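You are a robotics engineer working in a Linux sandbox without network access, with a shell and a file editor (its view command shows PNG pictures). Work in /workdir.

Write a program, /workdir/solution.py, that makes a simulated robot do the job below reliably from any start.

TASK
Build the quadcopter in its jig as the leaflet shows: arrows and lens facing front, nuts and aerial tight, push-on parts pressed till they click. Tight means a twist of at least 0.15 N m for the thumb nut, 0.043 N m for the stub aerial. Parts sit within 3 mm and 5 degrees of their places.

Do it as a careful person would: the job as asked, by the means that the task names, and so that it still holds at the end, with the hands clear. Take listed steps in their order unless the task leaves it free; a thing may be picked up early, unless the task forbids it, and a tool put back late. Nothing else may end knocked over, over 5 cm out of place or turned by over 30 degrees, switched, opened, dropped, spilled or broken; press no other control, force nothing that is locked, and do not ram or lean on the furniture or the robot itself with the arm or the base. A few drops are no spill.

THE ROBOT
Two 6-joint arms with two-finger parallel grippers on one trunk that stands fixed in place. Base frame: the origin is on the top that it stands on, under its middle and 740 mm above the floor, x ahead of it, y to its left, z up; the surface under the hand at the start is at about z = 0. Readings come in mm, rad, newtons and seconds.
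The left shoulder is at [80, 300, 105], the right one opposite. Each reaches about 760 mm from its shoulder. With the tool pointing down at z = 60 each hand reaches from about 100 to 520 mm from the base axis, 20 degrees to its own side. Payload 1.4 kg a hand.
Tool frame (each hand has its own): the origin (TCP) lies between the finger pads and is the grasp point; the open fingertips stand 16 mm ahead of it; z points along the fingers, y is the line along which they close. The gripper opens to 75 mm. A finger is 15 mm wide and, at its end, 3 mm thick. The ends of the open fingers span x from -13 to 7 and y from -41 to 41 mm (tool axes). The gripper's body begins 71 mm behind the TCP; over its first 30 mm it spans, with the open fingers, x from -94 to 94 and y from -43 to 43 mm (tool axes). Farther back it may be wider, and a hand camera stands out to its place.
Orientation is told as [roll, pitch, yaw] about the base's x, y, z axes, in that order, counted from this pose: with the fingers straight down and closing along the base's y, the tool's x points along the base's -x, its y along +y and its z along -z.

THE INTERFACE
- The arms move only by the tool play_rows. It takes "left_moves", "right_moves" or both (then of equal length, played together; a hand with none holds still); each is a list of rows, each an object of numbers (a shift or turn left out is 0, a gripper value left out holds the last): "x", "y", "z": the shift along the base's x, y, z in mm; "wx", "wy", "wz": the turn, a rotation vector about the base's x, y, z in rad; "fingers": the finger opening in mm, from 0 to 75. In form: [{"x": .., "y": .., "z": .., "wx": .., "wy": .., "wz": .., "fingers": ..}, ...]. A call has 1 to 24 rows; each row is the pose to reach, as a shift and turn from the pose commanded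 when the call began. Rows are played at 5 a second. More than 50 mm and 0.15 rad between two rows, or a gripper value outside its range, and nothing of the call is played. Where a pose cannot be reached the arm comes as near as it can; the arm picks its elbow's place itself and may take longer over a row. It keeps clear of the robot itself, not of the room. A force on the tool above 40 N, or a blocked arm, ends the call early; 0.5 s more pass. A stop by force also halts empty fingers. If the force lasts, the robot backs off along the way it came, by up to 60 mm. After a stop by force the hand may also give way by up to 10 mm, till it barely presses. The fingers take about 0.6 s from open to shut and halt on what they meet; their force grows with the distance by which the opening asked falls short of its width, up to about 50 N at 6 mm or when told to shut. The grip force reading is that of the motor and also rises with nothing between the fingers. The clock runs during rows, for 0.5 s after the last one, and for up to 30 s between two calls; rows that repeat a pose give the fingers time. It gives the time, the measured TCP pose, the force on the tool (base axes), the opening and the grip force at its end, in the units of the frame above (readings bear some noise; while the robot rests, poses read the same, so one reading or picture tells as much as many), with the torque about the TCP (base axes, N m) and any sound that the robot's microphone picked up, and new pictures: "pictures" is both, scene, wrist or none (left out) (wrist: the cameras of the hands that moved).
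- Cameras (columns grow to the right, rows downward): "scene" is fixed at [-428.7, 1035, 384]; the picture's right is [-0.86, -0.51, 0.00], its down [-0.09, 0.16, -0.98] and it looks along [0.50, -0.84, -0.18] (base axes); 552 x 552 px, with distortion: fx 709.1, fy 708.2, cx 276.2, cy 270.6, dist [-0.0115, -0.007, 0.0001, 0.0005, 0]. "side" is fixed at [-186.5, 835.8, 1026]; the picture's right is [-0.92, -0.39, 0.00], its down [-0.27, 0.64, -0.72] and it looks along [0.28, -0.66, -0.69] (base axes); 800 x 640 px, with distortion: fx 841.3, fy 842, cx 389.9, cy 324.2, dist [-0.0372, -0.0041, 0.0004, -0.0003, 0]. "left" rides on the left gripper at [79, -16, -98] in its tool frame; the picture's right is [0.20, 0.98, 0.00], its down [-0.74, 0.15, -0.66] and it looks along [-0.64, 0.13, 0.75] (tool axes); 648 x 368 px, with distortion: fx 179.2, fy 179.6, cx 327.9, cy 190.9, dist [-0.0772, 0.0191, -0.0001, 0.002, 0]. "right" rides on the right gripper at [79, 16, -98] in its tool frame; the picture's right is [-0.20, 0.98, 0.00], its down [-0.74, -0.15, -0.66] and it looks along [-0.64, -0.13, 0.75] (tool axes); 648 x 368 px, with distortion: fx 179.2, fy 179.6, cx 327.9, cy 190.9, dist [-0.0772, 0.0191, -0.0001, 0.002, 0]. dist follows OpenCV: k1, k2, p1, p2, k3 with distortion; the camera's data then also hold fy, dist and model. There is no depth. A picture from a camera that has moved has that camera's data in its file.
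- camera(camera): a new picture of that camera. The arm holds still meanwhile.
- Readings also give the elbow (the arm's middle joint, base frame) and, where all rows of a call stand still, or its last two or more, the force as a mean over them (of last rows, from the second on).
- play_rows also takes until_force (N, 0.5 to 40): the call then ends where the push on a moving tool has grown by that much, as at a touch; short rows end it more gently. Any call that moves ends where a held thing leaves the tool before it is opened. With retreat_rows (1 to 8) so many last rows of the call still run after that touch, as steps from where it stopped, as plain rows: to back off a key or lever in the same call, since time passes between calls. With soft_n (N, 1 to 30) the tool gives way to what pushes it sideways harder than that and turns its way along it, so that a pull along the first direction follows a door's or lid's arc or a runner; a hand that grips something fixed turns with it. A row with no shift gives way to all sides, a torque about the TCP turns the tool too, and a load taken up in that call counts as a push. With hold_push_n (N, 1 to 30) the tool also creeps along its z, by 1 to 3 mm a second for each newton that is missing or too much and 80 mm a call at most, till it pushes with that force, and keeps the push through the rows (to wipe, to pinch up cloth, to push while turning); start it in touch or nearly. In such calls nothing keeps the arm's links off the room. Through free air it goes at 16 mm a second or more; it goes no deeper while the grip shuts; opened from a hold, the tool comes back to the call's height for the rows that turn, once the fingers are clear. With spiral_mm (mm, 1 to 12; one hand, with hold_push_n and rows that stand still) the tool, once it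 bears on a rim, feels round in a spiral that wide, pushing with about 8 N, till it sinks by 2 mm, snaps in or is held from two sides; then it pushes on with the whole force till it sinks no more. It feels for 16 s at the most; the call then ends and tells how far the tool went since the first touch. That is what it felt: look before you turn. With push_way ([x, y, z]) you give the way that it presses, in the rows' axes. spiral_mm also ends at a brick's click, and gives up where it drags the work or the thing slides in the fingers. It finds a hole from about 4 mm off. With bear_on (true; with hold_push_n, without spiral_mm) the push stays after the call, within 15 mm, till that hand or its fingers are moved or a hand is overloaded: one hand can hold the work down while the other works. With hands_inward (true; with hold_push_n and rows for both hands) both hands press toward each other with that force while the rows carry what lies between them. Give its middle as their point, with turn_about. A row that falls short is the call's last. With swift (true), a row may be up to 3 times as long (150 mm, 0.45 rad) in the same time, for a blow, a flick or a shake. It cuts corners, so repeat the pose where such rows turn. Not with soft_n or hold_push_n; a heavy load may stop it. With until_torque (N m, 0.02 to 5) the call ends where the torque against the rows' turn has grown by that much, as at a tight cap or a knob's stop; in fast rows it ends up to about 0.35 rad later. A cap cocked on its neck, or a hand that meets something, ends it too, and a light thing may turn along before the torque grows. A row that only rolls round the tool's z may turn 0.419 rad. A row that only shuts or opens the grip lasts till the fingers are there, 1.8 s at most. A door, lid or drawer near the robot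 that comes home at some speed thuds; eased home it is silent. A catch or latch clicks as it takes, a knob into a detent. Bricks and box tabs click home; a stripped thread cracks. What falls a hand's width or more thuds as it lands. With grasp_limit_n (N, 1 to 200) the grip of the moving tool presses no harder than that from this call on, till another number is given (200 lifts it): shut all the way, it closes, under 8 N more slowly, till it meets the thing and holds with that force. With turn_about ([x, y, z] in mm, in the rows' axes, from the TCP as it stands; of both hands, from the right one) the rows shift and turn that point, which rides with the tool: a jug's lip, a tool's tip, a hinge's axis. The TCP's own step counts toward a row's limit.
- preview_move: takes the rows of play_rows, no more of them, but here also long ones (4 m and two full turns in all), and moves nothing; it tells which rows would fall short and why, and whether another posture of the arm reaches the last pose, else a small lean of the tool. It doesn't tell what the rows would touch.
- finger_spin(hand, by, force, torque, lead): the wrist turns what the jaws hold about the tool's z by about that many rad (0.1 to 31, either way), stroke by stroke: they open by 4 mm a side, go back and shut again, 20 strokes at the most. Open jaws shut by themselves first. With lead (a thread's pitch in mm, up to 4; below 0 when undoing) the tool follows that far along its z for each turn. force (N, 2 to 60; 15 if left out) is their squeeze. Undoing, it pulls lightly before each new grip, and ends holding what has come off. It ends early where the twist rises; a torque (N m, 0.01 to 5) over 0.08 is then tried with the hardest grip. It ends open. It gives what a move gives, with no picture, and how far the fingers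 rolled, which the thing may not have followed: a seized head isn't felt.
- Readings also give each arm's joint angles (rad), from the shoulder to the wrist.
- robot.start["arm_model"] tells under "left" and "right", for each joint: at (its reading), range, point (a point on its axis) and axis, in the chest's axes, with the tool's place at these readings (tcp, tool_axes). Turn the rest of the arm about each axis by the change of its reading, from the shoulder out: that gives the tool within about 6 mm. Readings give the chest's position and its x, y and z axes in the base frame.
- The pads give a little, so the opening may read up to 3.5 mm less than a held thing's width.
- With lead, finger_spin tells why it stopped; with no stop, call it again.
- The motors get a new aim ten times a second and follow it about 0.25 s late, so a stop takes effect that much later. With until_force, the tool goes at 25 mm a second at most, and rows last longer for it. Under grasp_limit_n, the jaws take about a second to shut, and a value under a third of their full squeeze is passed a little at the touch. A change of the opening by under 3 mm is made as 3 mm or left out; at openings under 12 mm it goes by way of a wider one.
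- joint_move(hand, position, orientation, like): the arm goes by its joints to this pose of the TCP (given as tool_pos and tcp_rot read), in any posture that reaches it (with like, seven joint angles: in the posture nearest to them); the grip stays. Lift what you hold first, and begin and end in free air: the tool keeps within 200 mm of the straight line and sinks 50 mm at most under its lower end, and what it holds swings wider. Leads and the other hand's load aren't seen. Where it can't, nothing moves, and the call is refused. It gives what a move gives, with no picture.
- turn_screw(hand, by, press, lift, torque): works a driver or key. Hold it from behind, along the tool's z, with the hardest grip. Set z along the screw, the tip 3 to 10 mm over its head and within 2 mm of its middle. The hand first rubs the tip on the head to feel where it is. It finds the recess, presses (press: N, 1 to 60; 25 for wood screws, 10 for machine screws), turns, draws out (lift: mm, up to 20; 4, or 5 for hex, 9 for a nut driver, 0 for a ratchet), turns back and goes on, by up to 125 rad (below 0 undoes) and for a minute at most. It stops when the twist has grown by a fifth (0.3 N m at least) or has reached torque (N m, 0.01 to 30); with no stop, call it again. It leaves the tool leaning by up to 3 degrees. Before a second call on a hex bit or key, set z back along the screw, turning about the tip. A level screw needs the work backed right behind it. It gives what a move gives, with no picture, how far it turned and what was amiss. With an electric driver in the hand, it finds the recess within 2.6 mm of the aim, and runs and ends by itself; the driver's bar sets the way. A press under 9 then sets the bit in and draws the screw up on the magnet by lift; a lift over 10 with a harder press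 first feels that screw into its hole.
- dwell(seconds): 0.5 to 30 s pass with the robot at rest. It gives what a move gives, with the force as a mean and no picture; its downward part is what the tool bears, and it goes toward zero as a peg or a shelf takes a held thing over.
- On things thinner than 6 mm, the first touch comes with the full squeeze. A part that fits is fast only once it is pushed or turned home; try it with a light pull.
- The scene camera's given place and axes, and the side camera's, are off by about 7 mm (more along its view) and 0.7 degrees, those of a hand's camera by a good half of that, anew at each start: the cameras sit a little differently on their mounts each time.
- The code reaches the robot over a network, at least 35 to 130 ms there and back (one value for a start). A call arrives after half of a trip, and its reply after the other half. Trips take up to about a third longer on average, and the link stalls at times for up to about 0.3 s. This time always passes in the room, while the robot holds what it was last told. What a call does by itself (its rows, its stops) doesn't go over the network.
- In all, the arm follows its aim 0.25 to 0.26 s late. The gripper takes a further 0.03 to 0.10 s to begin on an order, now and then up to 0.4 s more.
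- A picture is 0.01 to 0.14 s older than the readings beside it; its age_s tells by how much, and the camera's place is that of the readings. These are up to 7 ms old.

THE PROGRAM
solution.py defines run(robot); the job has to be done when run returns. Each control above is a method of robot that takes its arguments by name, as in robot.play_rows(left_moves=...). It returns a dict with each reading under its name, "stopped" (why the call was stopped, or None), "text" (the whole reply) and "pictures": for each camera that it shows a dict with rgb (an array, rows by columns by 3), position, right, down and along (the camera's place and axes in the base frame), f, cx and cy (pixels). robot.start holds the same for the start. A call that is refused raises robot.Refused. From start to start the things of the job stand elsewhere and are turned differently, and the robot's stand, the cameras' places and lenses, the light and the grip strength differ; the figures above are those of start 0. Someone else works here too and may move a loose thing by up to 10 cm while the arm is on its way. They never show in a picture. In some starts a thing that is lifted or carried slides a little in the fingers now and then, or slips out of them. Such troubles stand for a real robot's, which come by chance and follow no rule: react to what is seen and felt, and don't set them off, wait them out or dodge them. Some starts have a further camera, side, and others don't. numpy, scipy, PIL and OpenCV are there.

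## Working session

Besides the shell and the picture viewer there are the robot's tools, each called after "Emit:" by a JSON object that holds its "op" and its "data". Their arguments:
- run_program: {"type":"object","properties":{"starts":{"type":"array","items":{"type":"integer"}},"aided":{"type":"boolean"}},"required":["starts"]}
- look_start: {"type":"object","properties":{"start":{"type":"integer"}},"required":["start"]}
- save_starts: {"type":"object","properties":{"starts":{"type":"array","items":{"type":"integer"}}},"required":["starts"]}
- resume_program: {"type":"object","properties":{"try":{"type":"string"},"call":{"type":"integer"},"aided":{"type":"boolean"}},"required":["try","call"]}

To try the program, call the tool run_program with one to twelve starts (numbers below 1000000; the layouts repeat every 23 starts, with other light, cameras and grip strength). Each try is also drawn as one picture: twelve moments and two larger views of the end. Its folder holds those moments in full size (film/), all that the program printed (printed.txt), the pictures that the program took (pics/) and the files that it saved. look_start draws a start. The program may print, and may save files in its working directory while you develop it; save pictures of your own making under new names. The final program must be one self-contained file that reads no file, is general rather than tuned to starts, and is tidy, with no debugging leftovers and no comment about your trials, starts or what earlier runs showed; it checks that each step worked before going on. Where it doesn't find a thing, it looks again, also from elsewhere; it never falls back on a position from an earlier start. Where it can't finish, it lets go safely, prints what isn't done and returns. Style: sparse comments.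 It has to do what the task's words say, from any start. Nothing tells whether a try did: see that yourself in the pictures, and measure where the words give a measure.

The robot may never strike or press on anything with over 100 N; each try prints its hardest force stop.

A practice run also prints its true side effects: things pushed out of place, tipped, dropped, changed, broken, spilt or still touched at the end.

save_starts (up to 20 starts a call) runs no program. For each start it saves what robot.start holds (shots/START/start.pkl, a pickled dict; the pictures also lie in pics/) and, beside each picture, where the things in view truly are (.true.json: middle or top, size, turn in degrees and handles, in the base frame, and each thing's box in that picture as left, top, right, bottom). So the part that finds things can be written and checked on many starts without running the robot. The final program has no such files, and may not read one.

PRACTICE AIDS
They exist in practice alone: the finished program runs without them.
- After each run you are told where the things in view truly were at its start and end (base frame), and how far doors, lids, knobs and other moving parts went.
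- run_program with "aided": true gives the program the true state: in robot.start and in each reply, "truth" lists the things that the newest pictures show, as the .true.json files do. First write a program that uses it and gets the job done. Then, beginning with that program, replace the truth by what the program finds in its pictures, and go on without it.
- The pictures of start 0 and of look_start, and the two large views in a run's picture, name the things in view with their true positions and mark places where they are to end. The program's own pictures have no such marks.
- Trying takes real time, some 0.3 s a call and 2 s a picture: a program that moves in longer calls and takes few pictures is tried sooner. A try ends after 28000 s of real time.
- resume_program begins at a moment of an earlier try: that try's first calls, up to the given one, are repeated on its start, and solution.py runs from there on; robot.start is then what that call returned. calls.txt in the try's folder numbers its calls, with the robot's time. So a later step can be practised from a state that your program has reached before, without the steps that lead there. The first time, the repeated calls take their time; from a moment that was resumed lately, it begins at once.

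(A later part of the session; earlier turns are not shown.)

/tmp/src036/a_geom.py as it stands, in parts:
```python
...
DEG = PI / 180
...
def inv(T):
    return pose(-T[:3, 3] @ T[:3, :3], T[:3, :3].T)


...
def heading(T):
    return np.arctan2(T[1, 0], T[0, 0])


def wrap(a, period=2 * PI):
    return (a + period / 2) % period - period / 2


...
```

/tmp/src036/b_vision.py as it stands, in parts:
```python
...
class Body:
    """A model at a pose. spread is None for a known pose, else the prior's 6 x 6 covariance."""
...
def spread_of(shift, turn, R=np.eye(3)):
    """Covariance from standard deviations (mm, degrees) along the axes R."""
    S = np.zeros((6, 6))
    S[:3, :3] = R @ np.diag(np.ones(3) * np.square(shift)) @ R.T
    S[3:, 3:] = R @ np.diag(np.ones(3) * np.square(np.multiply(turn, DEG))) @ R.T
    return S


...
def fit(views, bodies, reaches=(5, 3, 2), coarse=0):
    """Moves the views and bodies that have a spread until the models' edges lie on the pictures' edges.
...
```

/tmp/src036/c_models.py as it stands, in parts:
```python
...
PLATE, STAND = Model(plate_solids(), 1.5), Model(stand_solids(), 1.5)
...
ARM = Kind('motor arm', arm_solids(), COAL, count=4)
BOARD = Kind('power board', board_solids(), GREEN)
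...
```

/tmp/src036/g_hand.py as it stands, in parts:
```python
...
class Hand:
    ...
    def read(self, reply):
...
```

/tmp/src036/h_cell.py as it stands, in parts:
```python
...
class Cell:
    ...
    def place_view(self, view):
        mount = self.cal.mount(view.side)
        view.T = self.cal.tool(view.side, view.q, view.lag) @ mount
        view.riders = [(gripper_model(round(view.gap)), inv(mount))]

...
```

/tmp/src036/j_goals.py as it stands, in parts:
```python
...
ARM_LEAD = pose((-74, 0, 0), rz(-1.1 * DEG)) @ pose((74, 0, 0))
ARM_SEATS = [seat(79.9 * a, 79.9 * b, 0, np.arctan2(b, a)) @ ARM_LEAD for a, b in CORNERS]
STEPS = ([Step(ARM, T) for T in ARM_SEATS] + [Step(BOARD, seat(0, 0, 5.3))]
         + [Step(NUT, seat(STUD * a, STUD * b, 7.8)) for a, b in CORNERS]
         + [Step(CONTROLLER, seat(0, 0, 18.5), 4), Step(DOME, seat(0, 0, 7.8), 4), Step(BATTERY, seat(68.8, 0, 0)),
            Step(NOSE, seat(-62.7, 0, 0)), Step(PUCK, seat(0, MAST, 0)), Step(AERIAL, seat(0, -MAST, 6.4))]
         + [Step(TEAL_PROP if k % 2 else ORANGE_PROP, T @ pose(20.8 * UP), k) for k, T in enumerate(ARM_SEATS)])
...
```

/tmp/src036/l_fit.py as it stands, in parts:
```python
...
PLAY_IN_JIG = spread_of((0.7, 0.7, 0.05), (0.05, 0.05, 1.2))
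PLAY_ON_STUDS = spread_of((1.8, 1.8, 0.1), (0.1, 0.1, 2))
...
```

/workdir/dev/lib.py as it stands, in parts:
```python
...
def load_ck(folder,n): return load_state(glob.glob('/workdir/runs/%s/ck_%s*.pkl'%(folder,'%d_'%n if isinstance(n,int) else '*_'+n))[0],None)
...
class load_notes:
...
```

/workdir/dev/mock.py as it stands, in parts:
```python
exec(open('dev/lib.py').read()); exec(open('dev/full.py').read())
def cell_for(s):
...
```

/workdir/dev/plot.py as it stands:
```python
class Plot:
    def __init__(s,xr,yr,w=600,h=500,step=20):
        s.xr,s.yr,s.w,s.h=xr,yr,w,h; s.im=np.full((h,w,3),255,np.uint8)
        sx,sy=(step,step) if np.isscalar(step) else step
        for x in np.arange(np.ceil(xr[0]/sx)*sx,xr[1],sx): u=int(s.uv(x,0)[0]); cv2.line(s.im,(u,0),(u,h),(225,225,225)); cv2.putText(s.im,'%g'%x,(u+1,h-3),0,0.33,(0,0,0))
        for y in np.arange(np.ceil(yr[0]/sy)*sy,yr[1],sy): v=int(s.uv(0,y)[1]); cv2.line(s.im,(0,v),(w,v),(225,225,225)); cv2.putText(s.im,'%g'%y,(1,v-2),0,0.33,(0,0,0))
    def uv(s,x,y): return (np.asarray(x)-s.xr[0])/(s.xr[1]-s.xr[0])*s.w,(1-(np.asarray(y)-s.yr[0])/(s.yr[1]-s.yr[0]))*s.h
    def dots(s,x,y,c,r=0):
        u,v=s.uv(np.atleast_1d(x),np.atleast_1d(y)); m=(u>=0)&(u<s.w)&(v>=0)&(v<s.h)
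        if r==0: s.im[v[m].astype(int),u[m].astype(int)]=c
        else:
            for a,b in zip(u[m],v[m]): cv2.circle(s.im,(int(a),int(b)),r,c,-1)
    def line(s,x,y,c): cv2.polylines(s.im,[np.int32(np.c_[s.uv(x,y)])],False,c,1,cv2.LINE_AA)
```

View /workdir/pics/a.png

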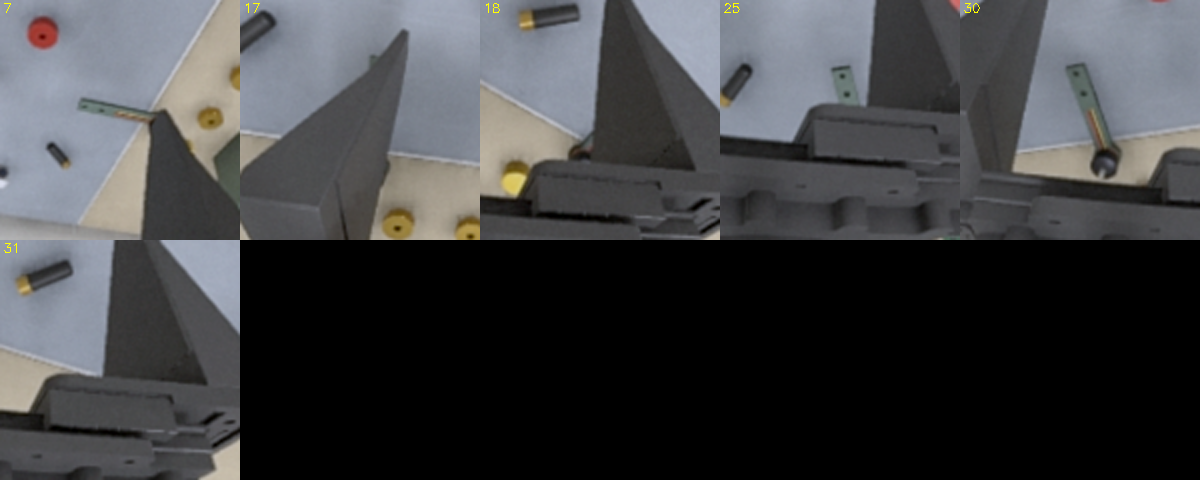

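View /workdir/pics/b.png

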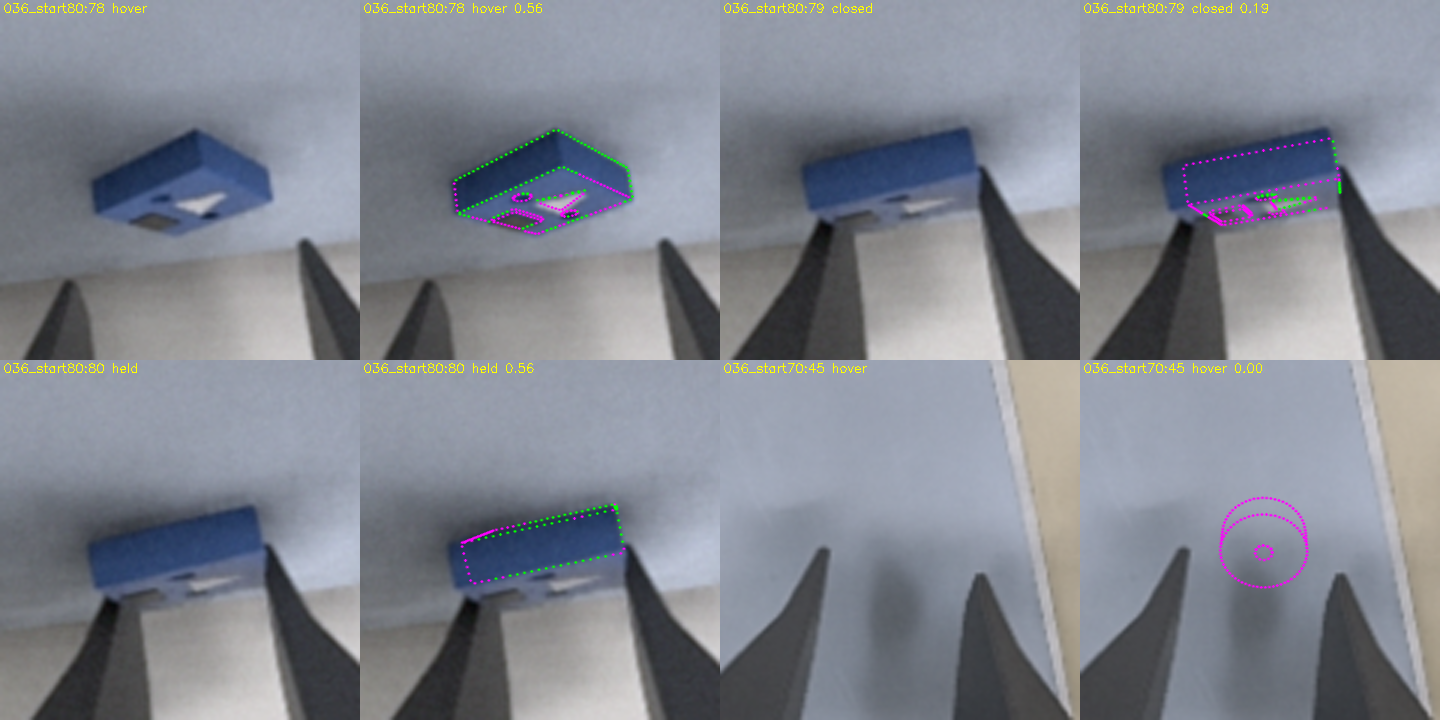

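```bash
cd /workdir && cat > /tmp/ay.py <<'E'
exec(open('dev/lib.py').read())
import re
for F in sys.argv[1:]:
    c=load_ck(F,'s5'); N=load_notes(F); log=open('runs/%s/log.txt'%F).read()
    seg=log[log.index('## step 4 '):log.index('## step 10 ') if '## step 10 ' in log else None]
    print(F)
    for l in seg.split('\n'):
        m=re.match(r'(jig|fitted) #(\d+)',l)
        if l.startswith('## '): print('  ',l[:10])
        if l.startswith('goal'): print('     ',l,np.sign(np.array([float(x) for x in l[6:-1].split()])[:2]-c.jig.T[:2,3]))
        if m:
            tag,v,bs=N[int(m[2])]; v.spread=spread_of(2,0.5); c.place_view(v)
            pl=Body(PLATE,c.jig.T,PLAY_IN_JIG); arms=[Body(ARM.model,c.jig.T@T@inv(ARM_LEAD),spread_of((3,3,.1),(.1,.1,3))) for T in ARM_SEATS]
            bd=Body(BOARD.model,c.jig.T@STEPS[4].seat,PLAY_ON_STUDS); extra=[bd] if '## step 5 ' in seg[:seg.index(l)] or tag=='fitted' else []
            fit([v],[pl,Body(STAND,c.jig.T),*arms,*extra],(6,4,2.5,1.5))
            print('     %-6s'%tag,' '.join('%5.1f'%(wrap(heading(inv(pl.T)@a.T)-heading(T@inv(ARM_LEAD)))/DEG) if a.support>0.35 and a.extent>100 else '    -' for a,T in zip(arms,ARM_SEATS)),' board',(inv(pl.T)@bd.T)[:2,3].round(1),round(heading(inv(pl.T)@bd.T)/DEG,1))
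E
python /tmp/ay.py 036_start73 036_start76 | awk '{k=$1} !(k=="jig" && p=="jig") {print} {p=k}'
```

```text
036_start73
   ## step 4 
      goal [385.1  13.7  35.3] [ 1. -1.]
     jig        -  -1.2  -0.5  -1.0  board [ 0.3 -0.2] 0.2
     fitted  -0.1  -0.9  -0.7  -0.8  board [-0.4  0.1] -0.1
   ## step 5 
      goal [419.3  47.3  37.8] [1. 1.]
     jig     -1.0  -0.9  -1.2  -1.6  board [-0.3 -0.4] -0.1
     fitted  -2.4     -     -  -1.4  board [ 0.7 -0.4] 0.0
   ## step 6 
      goal [418.6 -20.5  37.8] [ 1. -1.]
     jig     -2.7     -   0.2     -  board [ 0.8 -0.9] 0.0
     fitted   1.3  -3.2   1.2  -1.2  board [ 0.9 -0.4] 0.1
   ## step 7 
      goal [350.8 -19.8  37.8] [-1. -1.]
     jig        -  -1.8   1.3  -1.0  board [ 0.8 -0.9] 0.2
     fitted     -  -1.8   1.2  -1.4  board [ 1.  -0.3] 0.2
   ## step 8 
      goal [351.5  47.9  37.8] [-1.  1.]
     jig        -  -2.4     -  -1.6  board [ 0.7 -0.9] 0.1
     fitted  -1.3     -   1.5  -1.7  board [ 0.9 -1. ] 0.2
   ## step 9 
      goal [386.   12.9  48.5] [ 1. -1.]
     jig     -2.5   1.2   1.0  -1.9  board [ 0.9 -0.8] 0.3
     fitted  -2.8     -   1.2  -1.8  board [ 0.8 -0.8] 0.2
036_start76
   ## step 4 
      goal [382.2  22.5  35.3] [-1.  1.]
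     jig     -0.3  -0.5  -1.0  -0.9  board [ 0.5 -0.1] -0.0
     fitted  -0.3  -0.9  -1.0  -0.8  board [-0.3 -0.8] 0.1
   ## step 5 
      goal [415.9  56.6  37.8] [1. 1.]
     jig     -0.4  -1.0  -1.0  -1.6  board [-0.5 -1. ] -0.0
     fitted   0.5  -2.6     -  -3.0  board [-0.5  0.2] -0.1
   ## step 6 
      goal [416.4 -11.2  37.8] [ 1. -1.]
     jig      0.6     -   0.7     -  board [-0.4 -0.4] -0.2
     fitted   0.6   0.1   0.7     -  board [-0.3 -0.5] -0.1
   ## step 7 
      goal [348.6 -11.6  37.8] [-1. -1.]
     jig      0.7   0.1   0.7  -2.7  board [-0.3 -0.5] -0.0
     fitted   1.0  -2.2   0.7  -2.7  board [-0.2 -0.1] -0.5
   ## step 8 
      goal [348.1  56.2  37.8] [-1.  1.]
     jig      0.3  -0.0     -  -2.1  board [-0.4 -0.1] -0.2
     fitted     -     -   0.7  -2.9  board [-0.3 -0.1] -0.1
   ## step 9 
      goal [382.   22.5  48.5] [-1.  1.]
     jig      0.6  -1.8   0.7  -2.1  board [-0.3 -0.3] -0.1
     fitted   0.7  -2.0   0.7  -3.0  board [-0.2 -0.4] -0.0
```

```bash
cd /workdir && wc -l src/*.py && cat src/a_geom.py src/d_kin.py src/e_room.py
```

```text
    87 src/a_geom.py
   365 src/b_vision.py
   148 src/c_models.py
   167 src/d_kin.py
    86 src/e_room.py
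   165 src/f_find.py
   175 src/g_hand.py
   385 src/h_cell.py
   195 src/i_plan.py
    22 src/j_goals.py
   135 src/k_handle.py
   264 src/l_fit.py
   128 src/m_job.py
    14 src/z_run.py
  2336 total
"""Builds the quadcopter in its jig, guided by shape models fitted to the hand cameras' pictures."""
import collections
import contextlib
import copy
import functools
import itertools

import cv2
import numpy as np
from scipy.spatial import ConvexHull
from scipy.spatial.transform import Rotation

PI = np.pi
DEG = PI / 180
UP = np.array([0., 0., 1.])
DOWN = np.diag([-1., 1., -1.])


# ---------------------------------------------------------------- poses

def rot(v):
    return cv2.Rodrigues(np.array(v, float))[0]


def rotvec(R):
    w = np.array([R[2, 1] - R[1, 2], R[0, 2] - R[2, 0], R[1, 0] - R[0, 1]]) / 2
    angle = np.arctan2(np.sqrt(w @ w), (np.trace(R[:3, :3]) - 1) / 2)
    return w / np.sinc(angle / PI) if angle < 3 else Rotation.from_matrix(R[:3, :3]).as_rotvec()


def rx(a):
    return rot([a, 0, 0])


def ry(a):
    return rot([0, a, 0])


def rz(a):
    return rot([0, 0, a])


def pose(p=(0, 0, 0), R=None):
    T = np.eye(4)
    T[:3, 3] = p
    if R is not None:
        T[:3, :3] = R
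    return T


def inv(T):
    return pose(-T[:3, 3] @ T[:3, :3], T[:3, :3].T)


def apply(T, points):
    return np.asarray(points, float) @ T[:3, :3].T + T[:3, 3]


def nudged(T, step):
    """T shifted by step[:3] and turned about its own origin by step[3:], both in the outer axes."""
    return pose(T[:3, 3] + step[:3], rot(step[3:]) @ T[:3, :3])


def gap_between(A, B):
    """The step that takes B to A."""
    return np.r_[A[:3, 3] - B[:3, 3], rotvec(A[:3, :3] @ B[:3, :3].T)]


def shifted(T, shift):
    return pose(T[:3, 3] + shift, T[:3, :3])


def heading(T):
    return np.arctan2(T[1, 0], T[0, 0])


def wrap(a, period=2 * PI):
    return (a + period / 2) % period - period / 2


def norm(v):
    return np.linalg.norm(v, axis=-1)


def unit(v):
    return v / np.maximum(norm(v), 1e-9)[..., None]


# ---------------------------------------------------------------- the arms' geometry

SHOULDER = {'left': np.array([60., 300., 0.]), 'right': np.array([60., -300., 0.])}
JOINT_LOW = np.array([-2.58, -1.536, 0.035, -1.536, 0.035, -2.059])
JOINT_HIGH = np.array([2.58, 2.059, 3.054, 1.536, 3.107, 2.059])
JOINT_ZERO = np.array([0, 0, PI / 2, PI / 2, PI / 2, 0])
JOINT_AT = np.array([(0, 0, 0), (20, 0, 105), (0, 0, 264), (245, 0, 60), (0, 0, -74), (0, 0, 0)], float)
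JOINT_AXIS = np.array([(0, 0, 1), (0, 1, 0), (0, 1, 0), (0, 1, 0), (-1, 0, 0), (0, 0, -1)], float)
LINK_MASS = np.array([0, 1.47, 0.98, 0.47, 0.4, 0.75])
LINK_MIDDLE = np.array([(0, 0, 0), (0, 0, 130), (120, 0, 55), (45, 0, -55), (0, 0, -5), (-5, 0, -75)], float)
FLANGE = pose((-44, 0, -166.3), DOWN)
MOUNT = {'left': pose((78.4, -16.4, -98.1), rot([-0.5995, -0.4875, 1.3028])),
         'right': pose((78.4, 16.4, -98.1), rot([-0.5150, -0.6317, 1.6894]))}


def links(side, q):
    """The frames of the six links, for one or many sets of joint angles."""
    a = (np.asarray(q) - JOINT_ZERO)[..., None, None]
    K = np.cross(np.eye(3), JOINT_AXIS[:, None])
    frames = np.zeros(a.shape[:-2] + (4, 4))
    frames[..., :3, :3] = np.eye(3) + np.sin(a) * K + (1 - np.cos(a)) * (K @ K)
    frames[..., :3, 3], frames[..., 3, 3] = JOINT_AT, 1
    frames[..., 0, :3, 3] += SHOULDER[side]
    for k in range(1, 6):
        frames[..., k, :, :] = frames[..., k - 1, :, :] @ frames[..., k, :, :]
    return frames


def forward(side, q):
    return links(side, q)[..., -1, :, :] @ FLANGE


def joints(side, T):
    """Joint angles for one or many tool poses; NaN where the arm is too short."""
    R = T[..., :3, :3]
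    wrist = T[..., :3, 3] - 44 * R[..., 0] - 166.3 * R[..., 2] - SHOULDER[side]
    turn = np.arctan2(wrist[..., 1], wrist[..., 0])
    c, s = np.cos(turn)[..., None], np.sin(turn)[..., None]
    out, across, up = c * R[..., 0, :] + s * R[..., 1, :], c * R[..., 1, :] - s * R[..., 0, :], R[..., 2, :]
    pitch = np.arctan2(-out[..., 2], -up[..., 2])
    swing = np.arcsin(np.clip(across[..., 2], -1, 1))
    roll = np.arctan2(across[..., 0], across[..., 1])
    u = np.hypot(wrist[..., 0], wrist[..., 1]) + 74 * np.sin(pitch) - 20
    v = wrist[..., 2] + 74 * np.cos(pitch) - 105
    d, upper, fore = np.hypot(u, v), 264., np.hypot(245, 60)
    with np.errstate(invalid='ignore'):
        lift = np.arctan2(u, v) - np.arccos((upper ** 2 + d * d - fore ** 2) / (2 * upper * d))
        bend = PI - np.arccos((upper ** 2 + fore ** 2 - d * d) / (2 * upper * fore)) + np.arctan2(60, 245)
    return np.stack([turn, lift, bend, pitch + PI - lift - bend, PI / 2 - swing, roll], -1)


def slack(q):
    """How far (rad) joint angles are from a joint's end or from full stretch."""
    room = np.minimum(np.minimum(q - JOINT_LOW, JOINT_HIGH - q).min(-1), (q[..., 2] - 0.42) / 2)
    return np.nan_to_num(room, nan=-1.0)


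def joint_axes(frames):
    return (frames[..., :3, :3] @ JOINT_AXIS[..., None])[..., 0]


def gravity_torques(side, q):
    frames = links(side, q)
    middles = (frames[..., :3, :3] @ LINK_MIDDLE[..., None])[..., 0] + frames[..., :3, 3]
    beyond = np.triu(np.ones((6, 6))) * LINK_MASS
    lever = beyond @ middles - frames[..., :3, 3] * beyond.sum(1)[:, None]
    return (np.cross(lever, [0, 0, -9.81e-3]) * joint_axes(frames)).sum(-1)


# ---------------------------------------------------------------- calibration

SIDES = ('left', 'right')
OFFSET, FLEX, CAMERA, FOOT, PLAY, ERRORS = slice(0, 6), slice(6, 12), slice(12, 18), slice(18, 24), 24, 25
ERROR_SPREAD = np.r_[np.array([1.2, 1.2, 1.2, 2.5, 2.5, 2.5, 0.001, 0.03, 0.06, 0.1, 0.1, 0.001]) * DEG,
                     [3] * 3, [0.35 * DEG] * 3, 12, 12, 7, 0.4 * DEG, 0.6 * DEG, 0.01 * DEG, 0.05 * DEG]
ERROR_USUAL = np.r_[np.zeros(6), np.array([0, 0.04, 0.07, 0.2, 0, 0]) * DEG, np.zeros(12), 0.06 * DEG]


class Calibration:
    """Estimates each arm's errors together with the poses of the things that its camera has seen.

    lag is the way (-1 to 1) in which the first joint last took up its play.
    """

    def __init__(self):
        self.usual = {side: ERROR_USUAL.copy() for side in SIDES}
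        self.errors = {side: ERROR_USUAL.copy() for side in SIDES}
        self.prior = {side: np.diag(ERROR_SPREAD ** 2) for side in SIDES}
        self.doubt = {side: np.diag(ERROR_SPREAD ** 2) for side in SIDES}
        self.sightings = []

    def set_mount(self, side, step, covariance):
        self.usual[side][CAMERA] = self.errors[side][CAMERA] = step
        self.prior[side][CAMERA, CAMERA] = covariance

    def foot(self, side):
        return nudged(pose(SHOULDER[side]), self.errors[side][FOOT]) @ pose(-SHOULDER[side])

    def true_joints(self, side, q, lag=0):
        e = self.errors[side]
        return q + e[OFFSET] + e[FLEX] * gravity_torques(side, q) - np.multiply.outer(lag, np.eye(6)[0]) * e[PLAY]

    def frames(self, side, q, lag=0):
        return self.foot(side) @ links(side, self.true_joints(side, q, lag))

    def tool(self, side, q, lag=0):
        return self.frames(side, q, lag)[..., -1, :, :] @ FLANGE

    def readings(self, side, T, lag=0):
        """What the joints read when the tool truly is at T."""
        true = q = joints(side, inv(self.foot(side)) @ T)
        for _ in range(2):
            q = q + true - self.true_joints(side, q, lag)
        return q

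    def mount(self, side):
        return nudged(MOUNT[side], self.errors[side][CAMERA])

    def slopes(self, side, q, lag, points):
        """How points that ride on the camera shift and turn with each of the arm's errors: (n, 6, ERRORS)."""
        def turns(axes, about):
            return np.concatenate([np.cross(axes, points[:, None] - about), axes], -1)

        def shifts(axes):
            return np.concatenate([axes, 0 * axes], -1)

        frames = self.frames(side, q, lag)
        tool = frames[:, -1] @ FLANGE
        own, world = tool[:, :3, :3].transpose(0, 2, 1), np.tile(np.eye(3), (len(q), 1, 1))
        by_joint = turns(joint_axes(frames), frames[..., :3, 3])
        return np.concatenate([by_joint, by_joint * gravity_torques(side, q)[..., None], shifts(own),
                               turns(own, (tool @ self.mount(side))[:, None, :3, 3]), shifts(world),
                               turns(world, SHOULDER[side]), -by_joint[:, :1] * lag[:, None, None]], 1).transpose(0, 2, 1)

    def add(self, view, mark, seen_at, covariance):
        """mark is a body with an anchor, which is the prior mean and covariance of its pose."""
        self.sightings.append((view.side, view.q, view.lag, mark, inv(view.T) @ seen_at, np.linalg.inv(covariance)))

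    def solve(self, rounds=2):
        marks = list({id(s[3]): s[3] for s in self.sightings}.values())
        slot = {id(m): 2 * ERRORS + 6 * k + np.arange(6) for k, m in enumerate(marks)}
        slot.update({side: ERRORS * k + np.arange(ERRORS) for k, side in enumerate(SIDES)})
        n = 2 * ERRORS + 6 * len(marks)
        for _ in range(rounds):
            H, g = np.zeros((n, n)), np.zeros(n)
            priors = [(id(m), m.anchor[1], gap_between(m.anchor[0], m.T)) for m in marks]
            for key, covariance, miss in priors + [(s, self.prior[s], self.usual[s] - self.errors[s]) for s in SIDES]:
                info = np.linalg.inv(covariance)
                H[np.ix_(slot[key], slot[key])], g[slot[key]] = info, info @ miss
            self.misfit = []
            for side in {s[0] for s in self.sightings}:
                _, q, lag, things, relative, infos = zip(*[s for s in self.sightings if s[0] == side])
                q, lag = np.array(q), np.array(lag, float)
                seen = self.tool(side, q, lag) @ self.mount(side) @ np.array(relative)
                for mark, info, T, J in zip(things, infos, seen, self.slopes(side, q, lag, seen[:, :3, 3])):
                    r, J = gap_between(mark.T, T), np.c_[J, -np.eye(6)]
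                    self.misfit.append((side, mark, r, r @ info @ r))
                    W = J.T @ info / np.sqrt(1 + r @ info @ r / 12)
                    idx = np.r_[slot[side], slot[id(mark)]]
                    H[np.ix_(idx, idx)] += W @ J
                    g[idx] += W @ r
            step = np.linalg.solve(H, g)
            for side in SIDES:
                self.errors[side] = self.errors[side] + step[slot[side]]
            for m in marks:
                m.T = nudged(m.T, step[slot[id(m)]])


# ---------------------------------------------------------------- room to move

FINGER_TIP = skin(finger_solids(0)[3:4], 3)
FINGER_ROOT = skin(finger_solids(0)[4:6], 11)
HAND = {side: skin([box((-94, 12), (-45, 45), (-160, -64), BLACK),
                    box((-21, 21), (-21, 21), (-24, 2), BLACK).moved(MOUNT[side]),
                    box((12, 70), (-15, 15), (-135, -100), BLACK)], 13) for side in SIDES}
LINKS = [(2, skin([box((-45, 260), (-38, 38), (-40, 95), BLACK)], 40)),
         (3, skin([box((-40, 100), (-36, 36), (-108, 35), BLACK)], 25))]
BULK = [(1, (0, 0, 60), 50), (1, (0, 0, 160), 45), (2, (0, 0, 10), 60), (2, (90, 0, 60), 42), (2, (170, 0, 60), 42),
        (3, (0, 0, 0), 50), (3, (55, 0, -70), 50), (5, (0, 0, -20), 50), (5, (0, 0, -100), 85),
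        (5, (-120, 0, -60), 38), (5, (-44, 0, -150), 48)]


def finger_points(points, gap):
    one = points + [0, gap / 2, 0]
    return np.vstack([one, one * [1, -1, 1]])


def placed(T, points):
    """Points in many frames at once: (..., n, 3)."""
    return points @ np.swapaxes(T[..., :3, :3], -1, -2) + T[..., None, :3, 3]


def bulk(frames):
    """Middles of the balls that stand for an arm."""
    return np.stack([placed(frames[..., k, :, :], np.array([at], float))[..., 0, :] for k, at, _ in BULK], -2)


def apart(frames, other):
    """The distance between two arms."""
    radii = np.array([r for *_, r in BULK])
    return (norm(bulk(frames)[..., None, :] - bulk(other)) - radii - radii[:, None]).min((-1, -2))


class Heights:
    """A map of how high things stand, in tenths of a millimetre and a cell to the millimetre."""

    ORIGIN, SHAPE = np.array([-200, -640]), (1400, 1050)

    def __init__(self, ground=0, solids=()):
        self.map = np.zeros(self.SHAPE, np.int16)
        self.map[:] = ground
        for points in solids:
            cells = points[:, :2] - self.ORIGIN
            lo = np.maximum(cells.min(0).astype(int) - 1, 0)
            patch = self.map[lo[1]:int(cells[:, 1].max()) + 3, lo[0]:int(cells[:, 0].max()) + 3]
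            if patch.size:
                outline = cv2.convexHull(np.round((cells - lo) * 8).astype(np.int32))
                mask = cv2.fillConvexPoly(np.zeros(patch.shape, np.uint8), outline, 1, shift=3)
                np.maximum(patch, mask * np.int16(10 * points[:, 2].max()), out=patch)
        self.wider = {0: self.map}

    @classmethod
    def cells(cls):
        return np.float32(np.ogrid[:cls.SHAPE[1]] + cls.ORIGIN[0]), np.float32(np.ogrid[:cls.SHAPE[0]] + cls.ORIGIN[1])[:, None]

    @classmethod
    def lookup(cls, values, points):
        i = np.clip((points[..., 1] - cls.ORIGIN[1] + 0.5).astype(int), 0, cls.SHAPE[0] - 1)
        j = np.clip((points[..., 0] - cls.ORIGIN[0] + 0.5).astype(int), 0, cls.SHAPE[1] - 1)
        return values[i, j]

    def above(self, points, margin):
        """The points' heights over whatever stands within margin of them."""
        if margin not in self.wider:
            grown = self.map
            for k in range(margin):
                grown = cv2.dilate(grown, cv2.getStructuringElement(cv2.MORPH_RECT if k % 2 else cv2.MORPH_CROSS, (3, 3)))
            self.wider[margin] = grown
        return points[..., 2] - self.lookup(self.wider[margin], points) / 10

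    def room(self, side, frames, gap, extra=0, load=None):
        """By how much an arm with these link frames clears everything; extra widens the margins."""
        if frames.ndim > 3 and len(frames) > 150:
            return np.concatenate([self.room(side, frames[k:k + 150], gap, extra, load) for k in range(0, len(frames), 150)])
        tool = frames[..., -1, :, :] @ FLANGE
        body = np.vstack([finger_points(FINGER_ROOT, gap), HAND[side]])
        tips = finger_points(FINGER_TIP, gap) if load is None else np.vstack([finger_points(FINGER_TIP, gap), load])
        room = np.minimum(self.above(placed(tool, tips[::3] if extra > 4 else tips), max(2 + extra, 1)).min(-1),
                          self.above(placed(tool, body), 6 + extra).min(-1) - 3)
        for k, points in LINKS:
            room = np.minimum(room, self.above(placed(frames[..., k, :, :], points), 6 + extra).min(-1) - 10)
        return room
```

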